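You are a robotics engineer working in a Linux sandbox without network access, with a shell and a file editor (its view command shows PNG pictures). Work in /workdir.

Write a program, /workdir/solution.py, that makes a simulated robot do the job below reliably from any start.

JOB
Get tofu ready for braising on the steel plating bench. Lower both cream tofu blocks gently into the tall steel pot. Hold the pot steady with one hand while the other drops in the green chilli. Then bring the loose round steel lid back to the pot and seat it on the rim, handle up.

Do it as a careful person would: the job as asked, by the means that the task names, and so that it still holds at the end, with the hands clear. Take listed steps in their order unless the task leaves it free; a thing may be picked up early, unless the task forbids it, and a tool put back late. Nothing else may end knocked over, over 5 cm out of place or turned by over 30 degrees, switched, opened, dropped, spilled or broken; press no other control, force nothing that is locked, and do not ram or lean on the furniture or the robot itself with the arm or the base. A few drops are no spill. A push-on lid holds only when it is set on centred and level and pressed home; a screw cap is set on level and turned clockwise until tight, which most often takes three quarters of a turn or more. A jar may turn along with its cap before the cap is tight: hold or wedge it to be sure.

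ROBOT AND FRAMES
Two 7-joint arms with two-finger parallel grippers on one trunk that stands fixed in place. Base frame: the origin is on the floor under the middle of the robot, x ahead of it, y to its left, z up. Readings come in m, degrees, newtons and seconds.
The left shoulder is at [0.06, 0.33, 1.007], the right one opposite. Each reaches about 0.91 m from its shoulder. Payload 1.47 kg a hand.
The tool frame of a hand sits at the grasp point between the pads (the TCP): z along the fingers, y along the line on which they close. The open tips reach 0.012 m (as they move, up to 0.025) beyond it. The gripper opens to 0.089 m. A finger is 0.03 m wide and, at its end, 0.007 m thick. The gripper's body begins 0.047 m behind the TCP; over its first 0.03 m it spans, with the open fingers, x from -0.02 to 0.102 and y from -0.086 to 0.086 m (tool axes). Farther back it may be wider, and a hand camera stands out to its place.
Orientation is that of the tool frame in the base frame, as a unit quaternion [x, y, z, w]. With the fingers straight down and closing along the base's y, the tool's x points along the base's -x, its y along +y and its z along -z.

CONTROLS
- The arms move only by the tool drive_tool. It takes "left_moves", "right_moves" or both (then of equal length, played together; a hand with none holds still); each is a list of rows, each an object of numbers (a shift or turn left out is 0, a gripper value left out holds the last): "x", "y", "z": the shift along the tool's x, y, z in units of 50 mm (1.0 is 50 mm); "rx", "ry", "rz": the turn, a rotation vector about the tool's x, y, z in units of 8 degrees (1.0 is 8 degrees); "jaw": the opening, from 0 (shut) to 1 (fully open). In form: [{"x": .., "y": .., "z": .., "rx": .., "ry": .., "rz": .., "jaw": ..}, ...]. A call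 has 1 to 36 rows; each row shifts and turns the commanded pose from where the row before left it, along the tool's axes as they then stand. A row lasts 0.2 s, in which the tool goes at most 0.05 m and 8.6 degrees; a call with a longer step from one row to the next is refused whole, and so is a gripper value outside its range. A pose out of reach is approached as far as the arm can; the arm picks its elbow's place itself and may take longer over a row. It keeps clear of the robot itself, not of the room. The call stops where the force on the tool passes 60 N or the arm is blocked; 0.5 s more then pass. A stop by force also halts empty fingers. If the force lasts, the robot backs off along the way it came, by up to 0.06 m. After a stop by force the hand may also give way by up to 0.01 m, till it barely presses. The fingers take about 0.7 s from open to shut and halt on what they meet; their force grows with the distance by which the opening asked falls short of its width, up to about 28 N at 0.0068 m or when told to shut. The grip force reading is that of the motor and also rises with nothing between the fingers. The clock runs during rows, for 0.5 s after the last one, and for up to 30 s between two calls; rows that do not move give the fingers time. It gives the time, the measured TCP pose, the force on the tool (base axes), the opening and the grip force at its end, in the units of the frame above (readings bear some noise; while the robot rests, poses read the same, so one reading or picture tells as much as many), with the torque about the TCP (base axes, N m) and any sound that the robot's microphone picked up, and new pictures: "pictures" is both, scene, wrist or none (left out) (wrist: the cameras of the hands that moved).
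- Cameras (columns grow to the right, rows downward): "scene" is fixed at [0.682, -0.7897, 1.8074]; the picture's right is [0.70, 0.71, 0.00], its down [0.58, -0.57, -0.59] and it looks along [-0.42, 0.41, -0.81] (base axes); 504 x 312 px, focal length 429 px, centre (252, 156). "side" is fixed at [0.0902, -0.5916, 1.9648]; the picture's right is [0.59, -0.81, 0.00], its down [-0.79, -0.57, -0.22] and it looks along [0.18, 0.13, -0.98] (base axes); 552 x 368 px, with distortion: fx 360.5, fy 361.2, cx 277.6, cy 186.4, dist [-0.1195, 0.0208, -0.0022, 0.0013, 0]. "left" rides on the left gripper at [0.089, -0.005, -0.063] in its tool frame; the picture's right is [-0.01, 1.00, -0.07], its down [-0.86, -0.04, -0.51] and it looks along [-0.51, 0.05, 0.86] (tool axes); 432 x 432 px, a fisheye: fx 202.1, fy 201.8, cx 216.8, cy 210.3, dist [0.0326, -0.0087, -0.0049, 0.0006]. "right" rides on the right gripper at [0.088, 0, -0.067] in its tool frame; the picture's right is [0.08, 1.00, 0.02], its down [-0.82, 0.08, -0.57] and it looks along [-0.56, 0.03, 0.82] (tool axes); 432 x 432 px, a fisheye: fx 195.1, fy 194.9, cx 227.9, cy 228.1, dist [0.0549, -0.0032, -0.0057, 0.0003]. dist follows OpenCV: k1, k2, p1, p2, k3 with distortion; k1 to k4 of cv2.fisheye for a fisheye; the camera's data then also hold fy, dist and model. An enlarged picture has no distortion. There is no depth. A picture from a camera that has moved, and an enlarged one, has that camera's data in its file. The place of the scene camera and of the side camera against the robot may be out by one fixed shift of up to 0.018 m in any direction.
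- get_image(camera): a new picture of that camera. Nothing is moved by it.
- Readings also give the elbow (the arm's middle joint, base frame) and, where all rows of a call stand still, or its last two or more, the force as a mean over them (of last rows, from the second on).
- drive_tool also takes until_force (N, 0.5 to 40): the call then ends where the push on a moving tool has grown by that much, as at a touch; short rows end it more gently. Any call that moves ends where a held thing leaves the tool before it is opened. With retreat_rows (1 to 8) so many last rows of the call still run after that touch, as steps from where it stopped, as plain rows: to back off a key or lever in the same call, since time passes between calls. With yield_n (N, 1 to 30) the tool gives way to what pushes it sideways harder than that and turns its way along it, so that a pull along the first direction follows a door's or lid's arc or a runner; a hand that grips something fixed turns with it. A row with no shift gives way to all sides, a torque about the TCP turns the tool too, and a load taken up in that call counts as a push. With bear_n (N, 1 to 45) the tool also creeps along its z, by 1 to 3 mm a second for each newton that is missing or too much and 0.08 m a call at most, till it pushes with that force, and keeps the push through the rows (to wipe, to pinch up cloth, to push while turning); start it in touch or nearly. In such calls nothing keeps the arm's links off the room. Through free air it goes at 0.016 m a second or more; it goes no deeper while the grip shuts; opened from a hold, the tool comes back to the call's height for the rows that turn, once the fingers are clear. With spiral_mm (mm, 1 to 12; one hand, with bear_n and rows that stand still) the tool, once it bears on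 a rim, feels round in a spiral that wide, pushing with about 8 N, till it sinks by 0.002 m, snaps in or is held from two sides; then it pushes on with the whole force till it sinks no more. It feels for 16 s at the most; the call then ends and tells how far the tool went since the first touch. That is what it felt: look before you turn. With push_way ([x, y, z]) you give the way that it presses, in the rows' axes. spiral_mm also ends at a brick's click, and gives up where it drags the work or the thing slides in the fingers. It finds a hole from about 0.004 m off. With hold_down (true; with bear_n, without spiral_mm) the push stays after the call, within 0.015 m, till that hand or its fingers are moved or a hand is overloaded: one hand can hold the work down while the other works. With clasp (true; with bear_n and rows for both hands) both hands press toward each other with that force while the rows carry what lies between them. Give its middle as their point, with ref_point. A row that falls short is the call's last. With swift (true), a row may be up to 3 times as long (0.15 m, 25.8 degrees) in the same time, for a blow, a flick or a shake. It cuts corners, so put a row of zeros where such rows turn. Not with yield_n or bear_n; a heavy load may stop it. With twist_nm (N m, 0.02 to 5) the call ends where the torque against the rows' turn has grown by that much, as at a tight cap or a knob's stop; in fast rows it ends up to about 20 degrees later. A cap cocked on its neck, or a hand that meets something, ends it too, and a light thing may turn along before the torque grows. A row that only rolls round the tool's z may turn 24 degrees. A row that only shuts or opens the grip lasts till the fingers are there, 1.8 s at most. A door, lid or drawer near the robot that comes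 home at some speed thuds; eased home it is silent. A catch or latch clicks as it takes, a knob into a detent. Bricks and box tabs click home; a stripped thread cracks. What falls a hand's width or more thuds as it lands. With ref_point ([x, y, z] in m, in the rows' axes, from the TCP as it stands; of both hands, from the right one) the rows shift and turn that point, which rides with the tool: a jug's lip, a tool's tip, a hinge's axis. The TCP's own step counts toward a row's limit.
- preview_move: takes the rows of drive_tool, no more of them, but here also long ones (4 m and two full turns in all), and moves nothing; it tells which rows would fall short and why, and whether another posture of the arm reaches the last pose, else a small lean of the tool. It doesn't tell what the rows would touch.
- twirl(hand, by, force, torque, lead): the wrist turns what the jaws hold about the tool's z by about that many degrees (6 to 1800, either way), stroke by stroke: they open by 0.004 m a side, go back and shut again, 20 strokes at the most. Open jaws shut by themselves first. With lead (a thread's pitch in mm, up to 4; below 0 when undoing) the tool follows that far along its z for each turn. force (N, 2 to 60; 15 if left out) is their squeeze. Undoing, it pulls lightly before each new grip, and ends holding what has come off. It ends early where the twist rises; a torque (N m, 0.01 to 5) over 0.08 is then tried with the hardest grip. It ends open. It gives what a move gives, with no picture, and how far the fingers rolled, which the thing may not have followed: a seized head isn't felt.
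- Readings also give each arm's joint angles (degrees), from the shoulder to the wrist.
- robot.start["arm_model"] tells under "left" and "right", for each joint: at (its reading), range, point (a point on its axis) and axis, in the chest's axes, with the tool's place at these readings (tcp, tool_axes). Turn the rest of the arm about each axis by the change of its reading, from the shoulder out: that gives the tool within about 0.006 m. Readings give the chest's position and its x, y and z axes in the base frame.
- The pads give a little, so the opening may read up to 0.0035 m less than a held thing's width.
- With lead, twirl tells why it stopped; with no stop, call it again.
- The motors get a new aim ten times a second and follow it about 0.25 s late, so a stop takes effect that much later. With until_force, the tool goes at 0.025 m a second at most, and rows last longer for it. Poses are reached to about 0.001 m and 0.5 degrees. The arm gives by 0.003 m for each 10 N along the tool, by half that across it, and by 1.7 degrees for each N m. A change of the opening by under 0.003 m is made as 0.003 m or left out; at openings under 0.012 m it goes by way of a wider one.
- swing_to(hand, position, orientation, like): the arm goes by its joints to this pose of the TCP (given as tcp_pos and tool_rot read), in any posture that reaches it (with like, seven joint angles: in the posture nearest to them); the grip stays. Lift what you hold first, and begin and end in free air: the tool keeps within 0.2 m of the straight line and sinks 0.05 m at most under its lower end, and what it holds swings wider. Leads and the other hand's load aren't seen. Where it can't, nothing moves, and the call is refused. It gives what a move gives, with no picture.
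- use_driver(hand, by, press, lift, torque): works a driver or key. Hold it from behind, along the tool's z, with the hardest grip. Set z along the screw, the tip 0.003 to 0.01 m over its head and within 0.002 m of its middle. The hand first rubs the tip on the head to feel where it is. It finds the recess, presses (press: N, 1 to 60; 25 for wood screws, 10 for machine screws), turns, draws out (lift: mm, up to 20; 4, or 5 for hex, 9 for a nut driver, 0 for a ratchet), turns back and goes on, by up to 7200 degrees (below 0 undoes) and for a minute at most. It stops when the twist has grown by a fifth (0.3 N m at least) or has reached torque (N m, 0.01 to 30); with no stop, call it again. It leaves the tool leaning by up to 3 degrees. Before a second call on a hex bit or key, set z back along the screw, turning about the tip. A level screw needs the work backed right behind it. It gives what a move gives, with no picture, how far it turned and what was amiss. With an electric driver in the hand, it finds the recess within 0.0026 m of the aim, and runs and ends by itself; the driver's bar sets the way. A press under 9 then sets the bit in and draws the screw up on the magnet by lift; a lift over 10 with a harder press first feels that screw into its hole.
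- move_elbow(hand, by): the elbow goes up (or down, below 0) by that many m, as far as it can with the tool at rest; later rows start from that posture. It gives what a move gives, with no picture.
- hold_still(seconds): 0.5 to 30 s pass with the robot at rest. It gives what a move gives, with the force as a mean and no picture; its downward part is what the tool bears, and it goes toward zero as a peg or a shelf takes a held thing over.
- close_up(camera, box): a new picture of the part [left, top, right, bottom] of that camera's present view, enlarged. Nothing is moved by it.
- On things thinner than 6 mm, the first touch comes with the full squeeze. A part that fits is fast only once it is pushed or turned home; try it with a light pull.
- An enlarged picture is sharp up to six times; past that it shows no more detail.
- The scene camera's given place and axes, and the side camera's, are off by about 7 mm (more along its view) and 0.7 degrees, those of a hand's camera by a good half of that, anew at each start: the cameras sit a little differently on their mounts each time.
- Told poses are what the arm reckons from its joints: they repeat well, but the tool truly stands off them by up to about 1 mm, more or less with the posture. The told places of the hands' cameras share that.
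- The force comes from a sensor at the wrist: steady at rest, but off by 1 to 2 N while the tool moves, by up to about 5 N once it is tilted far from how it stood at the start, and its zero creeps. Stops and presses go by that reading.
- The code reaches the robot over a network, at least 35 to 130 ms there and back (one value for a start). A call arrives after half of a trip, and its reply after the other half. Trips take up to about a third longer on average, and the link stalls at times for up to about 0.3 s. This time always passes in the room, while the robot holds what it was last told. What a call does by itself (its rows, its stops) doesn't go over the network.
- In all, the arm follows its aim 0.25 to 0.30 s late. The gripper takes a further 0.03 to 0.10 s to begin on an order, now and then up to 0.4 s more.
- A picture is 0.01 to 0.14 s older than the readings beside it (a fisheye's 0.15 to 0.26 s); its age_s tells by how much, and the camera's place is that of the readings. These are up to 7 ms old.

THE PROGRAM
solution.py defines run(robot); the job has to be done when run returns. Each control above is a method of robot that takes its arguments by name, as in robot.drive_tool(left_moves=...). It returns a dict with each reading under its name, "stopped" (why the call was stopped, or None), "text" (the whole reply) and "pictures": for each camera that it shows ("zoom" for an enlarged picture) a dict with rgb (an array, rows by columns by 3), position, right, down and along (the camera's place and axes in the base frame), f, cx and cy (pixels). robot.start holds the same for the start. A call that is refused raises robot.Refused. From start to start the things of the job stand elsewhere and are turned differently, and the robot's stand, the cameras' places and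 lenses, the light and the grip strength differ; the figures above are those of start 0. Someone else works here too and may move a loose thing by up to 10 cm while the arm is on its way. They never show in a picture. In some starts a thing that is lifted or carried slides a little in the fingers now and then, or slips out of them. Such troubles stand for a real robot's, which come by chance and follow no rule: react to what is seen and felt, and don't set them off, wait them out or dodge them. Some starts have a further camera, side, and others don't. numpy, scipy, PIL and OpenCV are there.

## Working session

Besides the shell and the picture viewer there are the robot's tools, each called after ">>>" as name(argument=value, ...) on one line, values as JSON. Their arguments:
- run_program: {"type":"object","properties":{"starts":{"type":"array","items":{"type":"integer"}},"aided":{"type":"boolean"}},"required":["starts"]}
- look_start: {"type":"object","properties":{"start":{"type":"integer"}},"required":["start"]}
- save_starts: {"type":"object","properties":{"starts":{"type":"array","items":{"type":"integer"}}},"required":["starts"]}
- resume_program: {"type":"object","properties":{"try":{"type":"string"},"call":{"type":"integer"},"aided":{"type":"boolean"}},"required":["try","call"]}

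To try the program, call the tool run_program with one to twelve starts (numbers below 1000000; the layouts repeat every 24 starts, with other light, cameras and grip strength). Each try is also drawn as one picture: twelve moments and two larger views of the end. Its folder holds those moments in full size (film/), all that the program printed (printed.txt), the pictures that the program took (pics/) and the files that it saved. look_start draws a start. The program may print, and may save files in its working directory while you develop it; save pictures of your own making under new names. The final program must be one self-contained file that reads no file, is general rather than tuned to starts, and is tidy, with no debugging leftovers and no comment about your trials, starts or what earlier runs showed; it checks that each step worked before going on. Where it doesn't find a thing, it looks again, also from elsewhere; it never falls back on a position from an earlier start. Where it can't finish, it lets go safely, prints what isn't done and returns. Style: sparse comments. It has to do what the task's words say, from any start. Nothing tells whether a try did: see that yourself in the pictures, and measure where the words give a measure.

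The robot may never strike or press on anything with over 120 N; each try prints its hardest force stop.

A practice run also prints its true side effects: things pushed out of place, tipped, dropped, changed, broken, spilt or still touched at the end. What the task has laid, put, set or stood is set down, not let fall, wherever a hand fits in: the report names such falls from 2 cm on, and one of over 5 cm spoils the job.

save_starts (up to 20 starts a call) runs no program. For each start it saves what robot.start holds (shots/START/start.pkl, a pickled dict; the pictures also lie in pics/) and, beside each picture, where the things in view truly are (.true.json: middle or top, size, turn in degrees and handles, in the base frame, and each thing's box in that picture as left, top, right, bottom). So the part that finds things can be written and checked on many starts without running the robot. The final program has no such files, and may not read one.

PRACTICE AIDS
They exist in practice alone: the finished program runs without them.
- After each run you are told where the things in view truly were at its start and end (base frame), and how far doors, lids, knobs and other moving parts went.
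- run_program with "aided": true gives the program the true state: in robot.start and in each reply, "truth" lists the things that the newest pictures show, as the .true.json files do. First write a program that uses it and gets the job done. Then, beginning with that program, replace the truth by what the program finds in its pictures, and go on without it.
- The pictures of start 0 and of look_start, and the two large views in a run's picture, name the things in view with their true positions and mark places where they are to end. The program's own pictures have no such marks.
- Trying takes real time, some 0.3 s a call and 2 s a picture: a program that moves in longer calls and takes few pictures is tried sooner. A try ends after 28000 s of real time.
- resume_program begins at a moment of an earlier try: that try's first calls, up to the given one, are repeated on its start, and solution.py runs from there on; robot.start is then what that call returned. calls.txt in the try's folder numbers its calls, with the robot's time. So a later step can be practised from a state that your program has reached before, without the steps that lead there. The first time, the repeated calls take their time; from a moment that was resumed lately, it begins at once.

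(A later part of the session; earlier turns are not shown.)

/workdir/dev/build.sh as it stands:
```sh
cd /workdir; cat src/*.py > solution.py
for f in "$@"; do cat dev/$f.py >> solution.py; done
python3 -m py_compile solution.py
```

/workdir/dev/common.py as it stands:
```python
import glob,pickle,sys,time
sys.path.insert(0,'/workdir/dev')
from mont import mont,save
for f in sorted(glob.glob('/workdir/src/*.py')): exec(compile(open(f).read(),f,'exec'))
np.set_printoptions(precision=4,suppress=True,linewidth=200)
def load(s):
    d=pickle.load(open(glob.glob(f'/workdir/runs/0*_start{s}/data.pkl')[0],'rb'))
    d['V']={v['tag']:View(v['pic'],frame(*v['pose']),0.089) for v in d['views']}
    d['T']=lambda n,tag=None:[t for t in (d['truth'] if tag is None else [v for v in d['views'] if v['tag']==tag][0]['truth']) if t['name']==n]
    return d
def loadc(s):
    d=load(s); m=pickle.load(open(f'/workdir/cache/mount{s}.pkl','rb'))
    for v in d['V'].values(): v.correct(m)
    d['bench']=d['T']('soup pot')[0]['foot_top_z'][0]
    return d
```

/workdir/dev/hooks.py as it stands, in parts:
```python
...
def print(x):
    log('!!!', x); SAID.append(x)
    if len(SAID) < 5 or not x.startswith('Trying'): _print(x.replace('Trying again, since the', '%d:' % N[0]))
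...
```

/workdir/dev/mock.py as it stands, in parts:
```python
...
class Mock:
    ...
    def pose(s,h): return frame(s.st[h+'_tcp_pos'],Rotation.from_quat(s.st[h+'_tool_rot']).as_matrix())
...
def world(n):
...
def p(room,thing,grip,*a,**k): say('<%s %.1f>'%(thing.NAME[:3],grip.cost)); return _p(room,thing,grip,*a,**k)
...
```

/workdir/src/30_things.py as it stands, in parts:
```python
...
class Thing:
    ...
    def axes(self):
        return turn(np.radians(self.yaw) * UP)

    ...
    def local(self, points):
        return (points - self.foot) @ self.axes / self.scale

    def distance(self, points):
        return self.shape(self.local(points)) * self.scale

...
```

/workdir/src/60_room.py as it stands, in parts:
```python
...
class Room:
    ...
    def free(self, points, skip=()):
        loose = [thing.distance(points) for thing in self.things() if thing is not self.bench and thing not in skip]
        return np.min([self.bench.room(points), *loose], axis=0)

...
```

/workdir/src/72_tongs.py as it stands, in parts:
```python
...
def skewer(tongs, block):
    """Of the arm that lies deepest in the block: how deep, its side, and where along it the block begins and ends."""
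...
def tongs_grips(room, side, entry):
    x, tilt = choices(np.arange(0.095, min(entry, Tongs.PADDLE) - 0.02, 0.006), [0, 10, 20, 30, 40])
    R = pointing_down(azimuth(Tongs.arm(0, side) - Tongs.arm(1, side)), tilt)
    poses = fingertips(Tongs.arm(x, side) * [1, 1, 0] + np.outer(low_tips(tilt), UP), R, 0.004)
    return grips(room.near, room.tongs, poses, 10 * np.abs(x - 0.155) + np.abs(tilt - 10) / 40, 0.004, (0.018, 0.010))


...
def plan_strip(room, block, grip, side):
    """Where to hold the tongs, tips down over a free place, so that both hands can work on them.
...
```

```bash
cd /workdir; cat src/60_room.py; cat dev/mock.py
```

```text
# ---------------------------------------------------------------- keeping track of the room

class Room:
    """What the robot knows of the bench and the things on it. The near hand's camera does the looking."""

    def __init__(self, robot):
        self.robot, self.latest = robot, robot.start
        self.near, self.far = Arm(self, "right"), Arm(self, "left")
        self.near.other, self.far.other = self.far, self.near
        self.mount = np.zeros(6)
        self.height = self.bench = self.pot = self.lid = self.chilli = self.tongs = None
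        self.blocks = []
        self.sides = itertools.cycle((50, -50))

    def call(self, control, **arguments):
        self.latest = {**self.latest, **getattr(self.robot, control)(**arguments)}
        return self.latest

    def things(self):
        return [thing for thing in (self.bench, self.pot, self.lid, self.chilli, self.tongs, *self.blocks)
                if thing and thing not in self.near.held]

    def cover(self, thing):
        """What may hide a thing from the camera."""
        return None if thing is self.pot or thing.foot[2] > self.height + 0.1 else self.pot

    def snap(self, target, half):
        """The whole picture, and an enlarged one of what lies within half of target."""
        arm = self.near
        self.call("hold_still", seconds=0.5)
        wide = View(self.call("get_image", camera=arm.name)["pictures"][arm.name], arm.pose, arm.gap, arm.load)
        size = len(wide.rgb)
        reach = int(min(wide.f[0] * np.arctan2(half, norm(target - wide.position)), 0.34 * size))
        u, v = np.clip(wide.project(target), reach, size - reach).astype(int).tolist()
        zoom = self.call("close_up", camera=arm.name, box=[u - reach, v - reach, u + reach, v + reach])["pictures"]["zoom"]
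        return [wide.correct(self.mount), View(zoom, arm.pose, arm.gap, arm.load).correct(self.mount)]

    def lookouts(self, target, above, yaw, tilt):
        """Poses from which the camera looks down on target, the best first. A load stays over the bare bench."""
        arm = self.near
        outward = azimuth(target - arm.chain.shoulder)
        yaws, tilts, back, aside = choices(outward + np.arange(-150, 151, 15), [0, 15, 30, 45], np.arange(0, 0.33, 0.03),
                                           [0.03, 0.06, 0.09] if arm.held else [0])
        R = pointing_down(yaws, tilts)
        eyes = at_height(target, self.height + above) - np.outer(back, heading(outward)) - aside[:, None] * heading(yaws)
        poses = frame(eyes - R @ [0.088, 0, -0.065], R)
        sight = np.einsum("ni,nij->nj", unit(target - eyes), R)
        cost = 12 * back + np.abs(wrap(yaws - yaw)) / 120 + np.abs(tilts - tilt) / 40
        cost[(sight[:, 0] < -0.55) | (sight[:, 0] > 0.15) | (np.abs(sight[:, 1]) > 0.5)] = np.inf
        if arm.held:
            cost += tight(norm((poses[:, :3, 3] - target)[:, :2]), 0.11, 0.15) + tight(self.bench.room(poses[:, :3, 3]), 0, 0.08)
        obstacles = arm.obstacles()
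        found = ranked(cost, in_turn(
            lambda some: tight(arm.hand_room(poses[some], arm.gap, obstacles, arm.load), 0.025, 0.04),
            lambda some: arm.penalty(poses[some], arm.gap, obstacles, 0, arm.load)))
        return (poses[k] for _, k in found)

    def look(self, target, above, half, yaw=None):
        arm = self.near
        yaw = azimuth(arm.pose[:3, 1]) + 90 if yaw is None else yaw
        poses = few(self.lookouts(target, above, yaw, 15), 16, "look from")[::3]
        if not arm.held and abs(arm.joints[2]) > 0.9:
            arm.unwind(poses[0])
        arm.travel(*poses)
        return self.snap(target, half)

    def survey(self):
        """Finds the pot in the first pictures, then looks along the bench on both sides of it."""
        hands = {arm.name: arm.pose for arm in (self.near, self.far)}
        guesses = pot_guesses([View(picture, hands.get(name)) for name, picture in self.robot.start["pictures"].items()])
        safe = min(pose[2, 3] for pose in hands.values()) - 0.42
        for attempt in range(5):
            guess = guesses[0]
            self.near, self.far = sorted((self.near, self.far), key=lambda arm: norm(arm.chain.shoulder - guess.foot))
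            self.height = max(guess.foot[2], min(safe, guess.foot[2] + 0.04))
            self.far.park()
            views = self.sweep(guess.foot)
            found = [pair for z in np.arange(-0.075, 0.08, 0.015)
                     for pair in find(Pot(), views[::2], guess.foot + z * UP, 0.2, count=1, rise=0.006)]
            pot, score = max(found, key=lambda pair: pair[1])
            if score < 0.25:
                guesses.append(guesses.pop(0))
                continue
            self.pot, self.height, guesses[0] = pot, pot.foot[2], pot
            close = self.take_stock(views)
            unmoved = all(self.agrees(thing, views, 0.4, 0.02) for thing in close)
            if attempt > 1 or (unmoved and not any(self.lacks(view, pot) for view in views[::2])):
                return self.measure(views, close)
        raise Lost("the pot is nowhere to be seen")

    def sweep(self, centre):
        views = []
        for along, yaw, tilt in [(-0.3, 20, 30), (-0.15, 100, 0), (0, -110, 30), (0.15, -30, 0), (0.3, 70, 15)]:
            target = at_height(centre - self.near.chain.outward * along * heading(azimuth(centre) + 90), self.height)
            poses = self.lookouts(target, 0.46, azimuth(target - self.near.chain.shoulder) + yaw, tilt)
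            if any(self.near.swing(pose) for pose in itertools.islice(poses, 4)):
                views += self.snap(target, 0.36)
        self.mount = calibrate(views)
        return [view.correct(self.mount) for view in views]

    def take_stock(self, views):
        """Finds every thing. Gives, for each, the pictures that showed it from close by."""
        foot = self.pot.foot
        tongs, score = find(Tongs(), views, foot, 0.62, self.pot, 2)[0]
        self.tongs = tongs if score > Tongs.SURE else None
        self.blocks, self.chilli, self.lid = [Block(foot), Block(foot)], Chilli(foot), Lid(foot)
        close = {thing: self.seek(thing, views) for thing in (*self.blocks, self.chilli, self.lid)}
        return {**close, self.pot: self.locate(self.pot)}

    def measure(self, views, close):
        """Maps the bench, feels its height, and fits the things' places and sizes to that."""
        views = views + [view for pair in close.values() for view in pair]
        self.mount = calibrate(views)
        views = [view.correct(self.mount) for view in views]
        small = [thing for thing in (self.chilli, self.tongs, *self.blocks) if thing]
        self.bench = Bench(views, self.pot, self.lid, small)
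        self.touch_bench()
        for thing in (self.pot, self.lid, *small):
            thing.foot = at_height(thing.foot, self.height)
            its_views, cover = close.get(thing, views)[1:], self.cover(thing)
            sized = fit(thing, its_views, cover, grow=0.02)[0]
            thing.become(sized if abs(sized.scale - 1) > 0.025 else fit(thing, its_views, cover)[0])

    def spots(self, centre, half, room, skip=()):
        """Places on the bench with that much free room around them."""
        spots = level_grid(at_height(centre, self.height), half, 0.025).reshape(-1, 3)
        spots = spots[self.free(spots, skip) >= room]
        return spots[np.argsort(norm(spots - centre))]

    def free(self, points, skip=()):
        loose = [thing.distance(points) for thing in self.things() if thing is not self.bench and thing not in skip]
        return np.min([self.bench.room(points), *loose], axis=0)

    def touch_bench(self):
        arm = self.near
        centre = (self.pot.foot + self.blocks[0].foot + self.blocks[1].foot) / 3
        spots = self.spots(centre, 0.35, 0.04)
        k, yaw = choices(np.arange(len(spots)), np.arange(0, 360, 30))
        poses = frame(spots[k] + tip_reach(0.02) * UP, pointing_down(yaw))
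        cost = 4 * norm(spots[k] - centre) + tight(self.free(spots[k]), 0.04, 0.07)
        for _, best in ranked(cost, lambda some: arm.penalty(poses[some], 0.02, arm.obstacles())):
            arm.travel(raised(poses[best], 0.05), gap=0.02)
            arm.move(raised(poses[best], 0.015))
            touched = arm.feel(raised(poses[best], -0.015), 4)
            height = arm.pose[2, 3] - tip_reach(0.02)
            arm.move(raised(poses[best], 0.05))
            if touched and abs(height - self.height) < 0.01:
                self.height = height
            return

    def inspect(self, thing, yaw):
        return self.look(thing.middle, 0.39 if self.near.held else 0.32 if self.cover(thing) else 0.44, 0.17, yaw)

    def locate(self, thing, yaw=None):
        """Looks at a thing afresh and notes where it is now. Gives the pictures that showed it."""
        outward = azimuth(thing.foot - self.near.chain.shoulder)
        ways, wides = [yaw, outward + 60, outward - 60], []
        for _ in range(4):
            before = thing.foot
            views = self.inspect(thing, ways[len(wides) % 3])
            if not self.spot(thing, views[1:], 0.13):
                wides.append(views[0])
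            elif norm(thing.foot - before) < 0.04:
                self.glance(views[0], thing)
                return views
        return self.seek(thing, wides or views)

    def leads(self, thing, views):
        """Where a thing may be: by these pictures first, then by new ones from all along the bench."""
        yield from self.sightings(thing, views, at_height(thing.foot, self.height), 0.6, 6)[:3]
        shoulder = self.near.chain.shoulder
        for aside in (20, -20, 0, 45, -45, 70, -70):
            with contextlib.suppress(Blocked):
                place = at_height(shoulder + 0.48 * heading(azimuth(thing.foot - shoulder) + aside), self.height)
                yield from self.sightings(thing, self.look(place, 0.42, 0.31)[1:], place, 0.28, 4)[:2]

    def seek(self, thing, views):
        """Checks the leads from close by until one is sure, or else takes the best. Gives its pictures."""
        checked, best = [], (0.7, None, None)
        for _, guess in self.leads(thing, views):
            if any(norm(guess.foot - place) < 0.03 for place in checked):
                continue
            checked.append(guess.foot)
            with contextlib.suppress(Blocked):
                pair = self.inspect(guess, azimuth(guess.foot - self.near.chain.shoulder) + next(self.sides))
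                for sureness, seen in self.sightings(thing, pair[1:], guess.foot, 0.04, 1):
                    if sureness > best[0]:
                        best = sureness, seen, pair
            if best[0] > 1:
                break
        if best[1] is None:
            raise Lost(f"the {thing.NAME} is nowhere to be seen")
        thing.become(best[1])
        return best[2]

    def sightings(self, thing, views, centre, half, count):
        """(sureness, look-alike), the surest first. 1 is sure, and being at the thing's last place adds to it."""
        twins = [block for block in self.blocks if block is not thing] if isinstance(thing, Block) else []
        found = []
        for seen, score in find(thing, views, centre, half, self.cover(thing), count):
            moved = norm(seen.foot - thing.foot)
            on_bench = self.bench is None or self.bench.room(seen.foot) > 0 or moved < 0.13
            if on_bench and all(norm(seen.foot - twin.foot) > 0.038 for twin in twins):
                found.append((score / thing.SURE + 0.3 * (moved < 0.02), seen))
        return sorted(found, key=lambda pair: -pair[0])

    def spot(self, thing, views, half):
        """Moves a thing to where the pictures show it; False if they don't."""
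        found = self.sightings(thing, views, thing.foot, half, 2)
        sure = bool(found) and found[0][0] > 1
        if sure:
            thing.become(found[0][1])
        return sure

    def agrees(self, thing, views, share, within=0.008):
        """Whether the pictures show a thing where it is believed to be."""
        seen, score = fit(thing, views, self.cover(thing), shift=0.002)
        return score > share * thing.SURE and norm(seen.foot - thing.foot) < within

    def lacks(self, view, thing):
        """Whether a picture shows the thing's place without the thing."""
        shown = view.sees(thing.place(thing.outline()[:, :3]), self.cover(thing))
        return shown.mean() > 0.7 and not self.agrees(thing, [view], 0.7, 0.025)

    def glance(self, view, *known):
        """Notices other things that are plainly no longer where they were; True if there are any."""
        moved = False
        for thing in self.things():
            if thing not in (self.bench, *known) and norm((thing.middle - view.position)[:2]) < 0.33:
                before = thing.foot
                if self.lacks(view, thing) and self.spot(thing, [view], 0.13):
                    moved |= norm(thing.foot - before) > 0.02
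        return moved
import os; os.environ['OMP_NUM_THREADS']=os.environ['OPENBLAS_NUM_THREADS']='1'
import common
from common import *
import traceback
class Mock:
    class Refused(Exception): pass
    def __init__(s,start):
        s.start=start; s.st=dict(start); s.ch={h:Chain(start,h) for h in('left','right')}; s.rows=0
    def pose(s,h): return frame(s.st[h+'_tcp_pos'],Rotation.from_quat(s.st[h+'_tool_rot']).as_matrix())
    def set(s,h,T,q=None):
        q=np.radians(s.st[h+'_joint angles'] if q is None else q)[None]
        for _ in range(8): q,m=s.ch[h].improve(q,T[None])
        if (m[0]>0.003 or (q<s.ch[h].low).any() or (q>s.ch[h].high).any()) and OUT[-1:]!=['!UNREACH']: say('!UNREACH')
        s.st[h+'_tcp_pos']=T[:3,3]; s.st[h+'_tool_rot']=Rotation.from_matrix(T[:3,:3]).as_quat(); s.st[h+'_joint angles']=np.degrees(q[0])
    def drive_tool(s,left_moves=None,right_moves=None,**k):
        h='left' if left_moves else 'right'; T=s.pose(h)
        for r in left_moves or right_moves:
            g=lambda *a:np.array([r.get(x,0.) for x in a]); s.rows+=1
            assert norm(g('x','y','z'))<=1 and norm(g('rx','ry','rz'))*8<=8.6
            T=T@frame(g('x','y','z')*.05,turn(np.radians(8*g('rx','ry','rz'))))
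            if 'jaw' in r: s.st[h+'_finger_gap']=max(r['jaw']*.089,0.008); s.st[h+'_finger_force']=4
            s.set(h,T)
        return dict(s.st,stopped=None)
    def swing_to(s,hand,position,orientation,like):
        say('sw'); s.set(hand,frame(position,Rotation.from_quat(orientation).as_matrix()),like); return s.st
    def hold_still(s,seconds): return s.st
OUT=[]
def say(x): OUT.append(x)
def world(n):
    w=pickle.load(open(f'/workdir/cache/world{n%24}.pkl','rb')); room=Room(Mock(w['start']))
    room.pot,room.lid,room.chilli,room.tongs=Pot(**w['pot']),Lid(**w['lid']),Chilli(**w['chilli']),Tongs(**w['tongs'])
    room.blocks=[Block(**b) for b in w['blocks'][:2]]; room.bench=Bench.__new__(Bench); vars(room.bench).update(w['bench']); room.height=room.bench.height
    for t in room.things()[1:]: t.foot=at_height(t.foot,room.height)
    room.near,room.far=sorted((room.near,room.far),key=lambda a:norm(a.chain.shoulder-room.pot.foot))
    if n>=24:
        rng=np.random.default_rng(n); t=[room.pot,room.chilli,room.lid,min(room.blocks,key=lambda b:norm(b.foot-room.pot.foot))][(n//24-1)%4]; f=t.foot
        for _ in range(100):
            t.foot=f+rng.uniform(.05,.1)*heading(rng.uniform(0,360))
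            if room.free(t.body()*[1,1,0]+room.height*UP,[t]).min()>0.008 or (t is room.pot and room.free(t.foot[None],[t])[0]>0.09): break
        else: t.foot=f
        say('%s%s'%(t.NAME,(t.foot-f)[:2].round(2)))
    room.far.park(); room.near.swing(next(room.lookouts(room.pot.foot,0.46,0,15))); del OUT[-2:]
    return room
Room.snap=lambda s,*a:[None,None]
Room.spot=lambda s,*a,**k:True
Room.glance=lambda s,*a:None
Room.agrees=lambda s,*a:True
common.print=lambda x:say('!'+x[20:])
common.fit=lambda t,*a,**k:(t,9)
def trace(name,show=lambda a,r:''):
    if not hasattr(common,name): return
    f=getattr(common,name)
    def g(*a,**k):
        t=time.time(); r=f(*a,**k); say(name.replace('plan_','')[:5]+show(a,r)+('[%ds]'%(time.time()-t) if time.time()-t>6 else '')); return r
    setattr(common,name,g)
trace('plan_strip',lambda a,r:'(none)' if r is None else '(in%.0f %.1f %s y%d t%d)'%(100*((r[1][:3,3]+0.04*unit(r[1][:3,0]*[1,1,0]))@a[0].bench.inward-a[0].bench.edge),r[0],r[1][:2,3].round(2),azimuth(r[1][:3,0]),np.degrees(np.arcsin(r[1][2,0]))))
trace('plan_place',lambda a,r:('F' if a[3]==Block.FLAT else 'E')+('-' if not r else '%.1f'%r[0]))
trace('nudge_tongs'); trace('lower'); trace('slide_pot',lambda a,r:'%s y%d'%(a[1][:2,3].round(2),azimuth(a[1][:3,0])));trace('hold_pot',lambda a,r:'%.1f'%next(plan_hold(a[0],a[0].pot))[0])
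_p=common.pick
def p(room,thing,grip,*a,**k): say('<%s %.1f>'%(thing.NAME[:3],grip.cost)); return _p(room,thing,grip,*a,**k)
common.pick=p
_r=Arm.route
def r(s,start,j,goal,*a):
    path=_r(s,start,j,goal,*a)
    if path is None: say('x'+s.name[0])
    return path
common.landed_in_pot=lambda room,t,shown: norm(t.foot-room.pot.foot)<.09 and (t is room.chilli or shown(None) or True)
common.find=lambda *a:[]
Arm.route=r
if __name__=='__main__':
    for n in map(int,sys.argv[2:]):
        OUT.clear(); room=world(n); t=time.time()
        try:
            if 't' in sys.argv[1]: common.tofu_into_pot(room)
            room.blocks=[]
            if 'c' in sys.argv[1]: common.chilli_into_pot(room)
            room.chilli=None
            if 'l' in sys.argv[1]: common.lid_onto_pot(room)
        except Trouble as e: say('FAIL %s @%s'%(e,[f.name+':%d'%f.lineno for f in traceback.extract_tb(e.__traceback__) if len(f.name)>1][2:]))
        print(n,' '.join(OUT),'| %ds %drows'%(time.time()-t,room.robot.rows),flush=True)
```

```bash
cd /workdir; cat src/76_chilli.py | sed -n 1,110p; sed -n 1,207p src/30_things.py | grep -n "class Tongs" ; awk '/class Tongs/,/class Bench/' src/30_things.py | head -50
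```

```text
# ---------------------------------------------------------------- the chilli

def chilli_grips(chilli):
    way, tilt, roll, along = choices([0, 180], [0, 12, 25, 40, -10, -20], [0, 10, -10, 20, -20], np.arange(-0.02, 0.041, 0.01))
    width = 2 * Chilli.RADIUS * chilli.scale
    tips = xyz(along, 0, low_tips(tilt, roll, width + 0.01) - 0.001)
    cost = 25 * np.abs(along - 0.02) + np.abs(tilt) / 40 + np.abs(roll) / 15
    return fingertips(tips, pointing_down(way, tilt, roll), width), cost, width


def handle_grips():
    """Poses in the pot's frame that pinch the wire of either handle, and what each costs."""
    x, y, z = Pot.EAR
    wires = np.array([(x, 0, 0), (x, 0.018, 0), (x, -0.018, 0), (0.102, y, 90), (0.102, -y, -90)])
    k, side, slope, skew, flip = choices(np.arange(len(wires)), [0, 180], np.radians([0, 15, 30, 45, 60]),
                                         np.radians([0, 20, -20, 40, -40, 60, -60]), [1, -1])
    out, along = heading(wires[k, 2]), heading(wires[k, 2] + 90)
    c, s = np.cos(slope)[:, None], np.sin(slope)[:, None]
    fingers = np.sin(skew)[:, None] * along - np.cos(skew)[:, None] * (c * out + s * UP)
    closing = flip[:, None] * (c * UP - s * out)
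    poses = fingertips(xyz(wires[k, 0], wires[k, 1], z) + 0.013 * fingers,
                       np.stack([np.cross(closing, fingers), closing, fingers], -1), 0.01)
    return frame(R=turn(np.outer(np.radians(side), UP))) @ poses, 0.1 * k + slope / 4 + np.abs(skew) / 2


def drop_poses(room, pot):
    """Poses with the chilli in the middle of the pot and as deep as the hand fits, the best first."""
    arm = room.near
    yaw, tilt, depth = choices(np.arange(0, 360, 20), [0, 10, 20], np.arange(0.04, 0.091, 0.01))
    R = pointing_down(yaw, tilt)
    middle = (arm.load.min(0) + arm.load.max(0)) / 2
    poses = frame(pot.rim - np.outer(depth, UP) - R @ middle, R)
    walls, obstacles = [OpenPot(**vars(pot))], arm.obstacles(room.pot)
    found = ranked(30 * (0.09 - depth), in_turn(
        lambda some: tight(arm.hand_room(poses[some], 0.028, walls, arm.load), 0.002, 0.006),
        lambda some: arm.penalty(poses[some], 0.028, obstacles, 0.12)))
    return (poses[k] for _, k in found)


def plan_hold(room, pot):
    """The far hand's grips on a handle that leave the near arm its room, the best first."""
    near, far = room.near, room.far
    poses, cost = handle_grips()
    poses[:, :3, 3] += (pot.scale - 1) * poses[:, :3, 3]
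    poses = pot.pose @ poses
    obstacles = [thing for thing in room.things() if thing is not room.pot] + [OpenPot(**vars(pot))]
    away = azimuth(pot.foot - near.chain.shoulder)
    obstacles += [near.shape(frame(pot.rim + z * UP, pointing_down(away, 10)), 0.02) for z in (-0.06, 0.06)]
    found = ranked(cost, in_turn(lambda some: far.penalty(poses[some], 0.03, obstacles, 0),
                                 lambda some: far.penalty(poses[some] @ frame(-0.06 * UP), 0.03, obstacles) / 2))
    return ((total, poses[k]) for total, k in found)


def holding_place(room):
    """The nearest pose to which the pot can be slid so that the far hand reaches a handle with ease."""
    near, far, pot = room.near, room.far, room.pot
    spots = room.spots(pot.foot, 0.3, 0.07, [pot])
    ways = np.linspace(pot.foot, spots, 8)
    room_on_way = np.min([thing.distance(ways) for thing in room.things() if thing is not pot], axis=0)
    spots = spots[room_on_way.min(0) > min(0.095, room_on_way[0, 0] - 0.003)]
    k, swing = choices(np.arange(len(spots)), np.arange(-75, 76, 25))
    ears = spots[k, None] + Pot.EAR[0] * heading(pot.yaw + swing[:, None] + [-25, 0, 25, 155, 180, 205]) + Pot.EAR[2] * UP
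    cost = (6 * norm(spots[k] - pot.foot) + np.abs(swing) / 100 + tight(room.bench.room(spots[k]), 0.07, 0.095)
            + tight(0.9 - norm(ears - far.chain.shoulder).min(1), 0, 0.15) + tight(room.bench.distance(ears).min(1), 0.01, 0.04)
            + tight(rod_distance(near.chain.shoulder, far.chain.shoulder, spots[k] + 0.15 * UP), 0.08, 0.2)
            + tight(norm(ears - near.chain.shoulder).min(1), 0.11, 0.15))
    places = [replace(pot, foot=spots[k[i]], yaw=pot.yaw + swing[i]) for i in range(len(k))]
    found = ranked(cost, lambda some: [next(plan_hold(room, places[i]), [np.inf])[0] / 3 for i in some], 4)
    return places[few(found, 1, "hold the pot")[0][1]].pose


def slide_pot(room, target):
    """Draws the pot over the bench by its rim."""
    arm, pot = room.near, room.pot
    yaw, side, tilt = choices(np.arange(0, 360, 15), [90, -90], [0, 15])
    tips = pot.scale * (Pot.RADIUS - 0.002) * heading(yaw) + (pot.scale * Pot.HEIGHT - 0.028) * UP
    poses = fingertips(tips, pointing_down(yaw + side, tilt), 0.006)
    cost = np.abs(wrap(yaw + pot.yaw - azimuth(target[:3, 3] - pot.foot), 180)) / 60 + tilt / 40
    cost += arm.penalty(target @ poses, 0.03, arm.obstacles(pot))
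    grip, = few(grips(arm, pot, poses, cost, 0.006, (0.024,)), 1, "take the pot")
    path = straight(pot.pose, target, 0.004) @ inv(pot.pose) @ grip.pose
    pick(room, pot, grip)
    try:
        arm.follow(path, until_force=20)
    finally:
        let_go(arm, grip.opening)


def hold_pot(room):
    """Grips a handle with the far hand, while the near hand waits beside the pot and watches it."""
    far, pot = room.far, room.pot
    for _ in range(3):
        room.locate(pot, azimuth(far.chain.shoulder - pot.foot) - 40 * far.chain.outward)
        poses = [pose for _, pose in few(plan_hold(room, pot), 5, "hold the pot")]
        pose = poses[far.travel(*[pose @ frame(-0.06 * UP) for pose in poses], gap=0.03)]
        if room.agrees(pot, room.snap(pot.rim, 0.17)[1:], 0.7):
            blocked = far.feel(pose, 3) and far.miss(pose) > 0.008
            far.jaw(0.03 * blocked)
            if blocked or not far.grips_something():
                raise Trouble("the fingers missed the pot's handle")
            return
        far.withdraw(0.03)
    raise Trouble("the pot keeps moving")


def drop_in(room):
    near, far, pot = room.near, room.far, room.pot
    poses = few(drop_poses(room, pot), 8, "reach into the pot")
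    pose = poses[near.travel(*[over_rim(room, pose) for pose in poses])]
184:class Tongs(Thing):
class Tongs(Thing):
    """Its foot is under the hinge, and the arms open along x."""
    NAME, SURE, PERIOD, TURN_STEP = "tongs", 0.92, 360, 3
    PADDLE, TIP, LENGTH, MIDDLE = 0.22, 0.255, 0.272, 0.015

    @classmethod
    def arm(cls, x, side, out=0.0):
        return xyz(x, side * (0.0047 + 0.110 * x + out), cls.MIDDLE)

    def outline(self):
        return np.vstack([line(self.arm(0.03, s, d), self.arm(0.26, s, d), 0.008)
                          for s in (1, -1) for d in (0.004, -0.004)])

    def patches(self):
        def along(spans, out=0.0):
            return np.vstack([line(self.arm(a, s, out), self.arm(b, s, out)) for s in (1, -1) for a, b in spans])
        return [(RED, 1.0, along([(0.028, 0.17), (0.22, 0.264)])), (RED, -0.8, along([(0.03, 0.26)], 0.018)),
                (RED, -0.3, along([(0.175, 0.214), (0.272, 0.29)]))]

    def shape(self, q):
        across = np.abs(q[..., 1]) - 0.0047 - 0.110 * np.clip(q[..., 0], 0, self.LENGTH)
        return box_distance(np.stack([q[..., 0], across, q[..., 2]], -1),
                            [-0.025, -0.003, 0], [self.LENGTH + 0.004, 0.003, 2 * self.MIDDLE])
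```

```bash
cd /workdir; bash dev/build.sh; cd dev; cat > t_.py <<'E'
from mock import *
room=world(16); t=room.tongs
print('tongs',t.foot,t.yaw,'pot',room.pot.foot,'chilli',room.chilli.foot,'lid',room.lid.foot,[ (b.foot,b.yaw) for b in room.blocks])
b=min(room.blocks,key=lambda b:t.distance(b.middle)); room.blocks=[b]
print(skewer(t,b))
_,side,entry,_=skewer(t,b)
f0,b0=t.foot,b.foot
for d in (0,.01,.02,.03,.04,.05,.06):
    t.foot=f0+d*t.axes[:,0]; b.foot=b0+d*t.axes[:,0]
    g=list(itertools.islice(tongs_grips(room,side,entry),3))
    print(d,room.free(b.foot[None],[b,t]),[(round(x.cost,1),t.local(x.pose[:3,3]).round(3),round(np.degrees(np.arccos(-x.pose[2,2])))) for x in g], [ (lambda p:p and round(p[0],1))(common.plan_strip(room,b,x,side)) for x in g[:2]])
E
python3 t_.py
```

```text
tongs [ 1.0836 -0.0566  0.8105] 191.1455391712381 pot [ 0.5365 -0.2636  0.8105] chilli [ 0.707  -0.0294  0.8105] lid [ 0.272  -0.491   0.8105] [(array([ 0.705 , -0.1828,  0.8105]), np.float64(135.490137766028)), (array([ 0.7963, -0.0914,  0.8105]), np.float64(138.23711901065485))]
(np.float64(0.00279125665155636), -1, np.float64(0.2660000000000002), np.float64(0.2720000000000002))
0 [0.0516] [] []
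0.01 [0.0432] [] []
0.02 [0.0355] [] []
0.03 [0.0289] [] []
0.04 [0.0241] [] []
0.05 [0.0218] [] []
0.06 [0.0228] [(np.float64(1.8), array([ 0.209, -0.028,  0.032]), 30), (np.float64(2.5), array([ 0.209, -0.028,  0.032]), 30)] [None, None]
```

```bash
cd /workdir/dev; cat > t_.py <<'E'
from mock import *
room=world(16); t=room.tongs
b=min(room.blocks,key=lambda b:t.distance(b.middle)); room.blocks=[b]
_,side,entry,_=skewer(t,b)
print(t.local(b.foot), b.yaw-t.yaw, room.bench.inward, room.bench.edge, room.pot.yaw)
p0=room.pot.foot
for d in ((0,0),(0,-.04),(0,-.08),(-.06,-.06),(-.1,-.1)):
    room.pot.foot=p0+[*d,0]
    g=list(itertools.islice(tongs_grips(room,side,entry),3))
    print(d,[(round(x.cost,1),t.local(x.pose[:3,3]).round(3),round(np.degrees(np.arccos(-x.pose[2,2])))) for x in g], [ (lambda p:p and round(p[0],1))(common.plan_strip(room,b,x,side)) for x in g[:2]])
E
python3 t_.py; ls /workdir/runs/075_start16 /workdir/runs/075_start16/film | head -40
```

```text
[ 0.2887 -0.0215  0.    ] -52.90842016058326 [ 0.7112 -0.703   0.    ] 0.4499011768564649 12.646492843445127
(0, 0) [] []
(0, -0.04) [] []
(0, -0.08) [(np.float64(2.7), array([ 0.213, -0.028,  0.032]), 40), (np.float64(3.2), array([ 0.207, -0.027,  0.032]), 40), (np.float64(3.2), array([ 0.213, -0.028,  0.032]), 40)] [np.float64(11.3), np.float64(11.9)]
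(-0.06, -0.06) [] []
(-0.1, -0.1) [(np.float64(2.5), array([ 0.213, -0.028,  0.032]), 40), (np.float64(2.9), array([ 0.213, -0.028,  0.032]), 40), (np.float64(3.1), array([ 0.207, -0.027,  0.032]), 40)] [np.float64(4.2), np.float64(4.2)]
/workdir/runs/075_start16:
calls.txt
film
film.png
log.txt
pics
printed.txt
rec.pkl
solution.py

/workdir/runs/075_start16/film:
00_0s.png
01_29s.png
02_80s.png
03_108s.png
04_127s.png
05_157s.png
06_200s.png
07_241s.png
08_292s.png
09_359s.png
10_455s.png
11_514s.png
```

View /workdir/runs/075_start16/film.png

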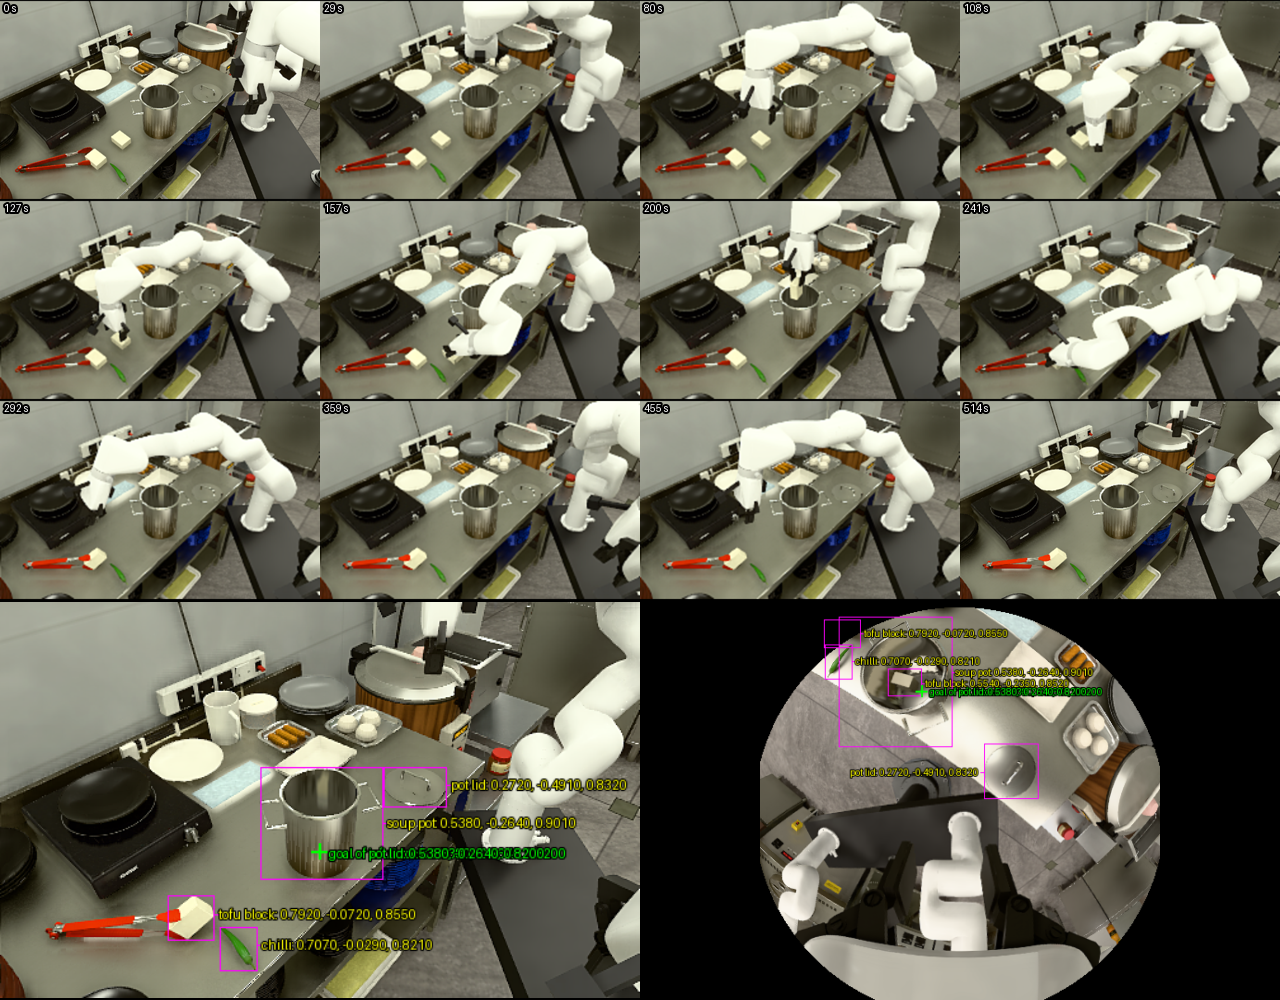

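```bash
cd /workdir; cat src/10_base.py | sed -n 1,142p; sed -n 110,150p src/76_chilli.py; cat dev/ed.py
```

```text
"""Tofu into the pot, the chilli in while the pot is held, the lid on top.

The hand is too wide to reach the pot's floor with a block that lies flat, so each
block is first stood on its end and then taken by its thin sides.
"""
import collections
import contextlib
import functools
import heapq
import itertools
from dataclasses import dataclass, replace

import cv2
import numpy as np
from numpy.linalg import inv
from scipy import ndimage, optimize
from scipy.spatial.transform import Rotation

UP = np.array([0.0, 0.0, 1.0])


class Trouble(Exception):
    """A step went wrong in a way that a fresh look and another try may mend."""


class Dropped(Trouble):
    """What a hand held has left it."""


class Blocked(Trouble):
    """There is no room or no way for a move."""


class Hopeless(Trouble):
    """No further try would help."""


class Lost(Hopeless):
    """A thing can't be found anywhere on the bench."""


def norm(v):
    return np.sqrt(np.einsum("...i,...i", v, v))


def unit(v):
    return v / np.maximum(norm(v)[..., None], 1e-12)


def heading(yaw):
    a = np.radians(yaw)
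    return np.stack([np.cos(a), np.sin(a), np.zeros_like(a)], axis=-1)


def azimuth(v):
    return np.degrees(np.arctan2(v[..., 1], v[..., 0]))


def wrap(angle, period=360):
    return (angle + period / 2) % period - period / 2


def at_height(p, z):
    return np.array([p[0], p[1], z])


def turn(rotvec):
    return Rotation.from_rotvec(rotvec).as_matrix()


def rotvec(R):
    return Rotation.from_matrix(R).as_rotvec()


def pointing_down(yaw, tilt=0.0, roll=0.0):
    """Tool axes with the camera's side toward yaw; a positive tilt lifts that side."""
    angles = np.stack(np.broadcast_arrays(yaw, np.negative(tilt), np.add(roll, 180)), -1)
    return Rotation.from_euler("ZYX", angles, degrees=True).as_matrix()


def frame(p=(0, 0, 0), R=np.eye(3)):
    p = np.asarray(p, float)
    T = np.zeros(np.broadcast_shapes(p.shape[:-1], R.shape[:-2]) + (4, 4))
    T[..., :3, :3], T[..., :3, 3], T[..., 3, 3] = R, p, 1
    return T


def raised(T, by):
    return frame(by * UP) @ T


def carried(T, points):
    return points @ T[..., :3, :3].swapaxes(-1, -2) + T[..., None, :3, 3]


def straight(start, goal, step):
    twist = rotvec(start[:3, :3].T @ goal[:3, :3])
    shift = goal[:3, 3] - start[:3, 3]
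    share = np.linspace(0, 1, int(max(norm(shift), 0.2 * norm(twist)) / step) + 2)[1:, None]
    return frame(start[:3, 3] + share * shift, start[:3, :3] @ turn(share * twist))


def xyz(x, y, z):
    return np.stack(np.broadcast_arrays(x, y, z), -1).astype(float)


def choices(*values):
    """Every combination, as one array for each list of values."""
    return [a.ravel() for a in np.meshgrid(*values, indexing="ij")]


def ranked(cost, penalty, batch=120):
    """(total, index) by rising cost plus penalty; penalties are worked out only as far as needed."""
    order, ready = [k for k in np.argsort(cost) if np.isfinite(cost[k])], []
    for start in range(0, len(order), batch):
        some = np.array(order[start:start + batch])
        while ready and ready[0][0] <= cost[some[0]] + 0.05:
            yield heapq.heappop(ready)
        for total, k in zip(cost[some] + penalty(some), some):
            if np.isfinite(total):
                heapq.heappush(ready, (total, k))
    yield from sorted(ready)


def few(options, count, purpose):
    options = list(itertools.islice(options, count))
    if not options:
        raise Blocked(f"there is no room to {purpose}")
    return options


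def in_turn(*penalties):
    """The sum of penalties, each asked only about what the earlier ones let pass."""
    def total(some):
        sums = np.zeros(len(some))
        for penalty in penalties:
            open_ = np.isfinite(sums)
            if open_.any():
                sums[open_] += penalty(some[open_])
        return sums
    return total

    pose = poses[near.travel(*[over_rim(room, pose) for pose in poses])]
    near.check_grip()
    near.feel(pose, 2)
    if carried(near.pose, near.load)[:, 2].max() > pot.rim[2] - 0.01 or not far.grips_something():
        raise Trouble("the chilli doesn't go into the held pot")
    let_go(near, 0.028, pot.rim[2] + 0.06 - near.pose[2, 3])
    far.withdraw(0.03)


def chilli_into_pot(room):
    near, pot, chilli = room.near, room.pot, room.chilli
    home, holds = None, 0

    def green(view):
        floor = level_grid(pot.place(0.02 * UP), 0.07, 0.001)
        return (view.sample(view.tints, view.project(floor))[..., GREEN - CREAM] > 0.15).sum() > 60

    for _ in range(12):
        with recovering(room):
            if room.chilli is None:
                if home is None or room.locate(pot) and norm(pot.body() - carried(home, pot.local(pot.body()))).max() < 0.025:
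                    return
                slide_pot(room, home)
            elif landed_in_pot(room, chilli, green):
                room.chilli = None
            elif holds > 2 or next(plan_hold(room, pot), [np.inf])[0] > 5:
                home, holds = pot.pose if home is None else home, 0
                slide_pot(room, holding_place(room))
                room.locate(pot)
            else:
                room.locate(chilli)
                grip, = few(grips(near, chilli, *chilli_grips(chilli), (0.016, 0.008)), 1, "take the chilli")
                pick(room, chilli, grip, np.arange(grip.width + 0.002, 0.006, -0.0004), 1.4)
                lift(near)
                holds += 1
                hold_pot(room)
                drop_in(room)
    raise Trouble("every try went wrong")

def sub(f, a, b, n=1):
    s=open(f).read(); assert a in s, (f, a); open(f,'w').write(s.replace(a,b,n))
def between(f, a, b, new):
    s=open(f).read(); i=s.index(a); j=s.index(b,i) if b else len(s); open(f,'w').write(s[:i]+new+s[j:])
```

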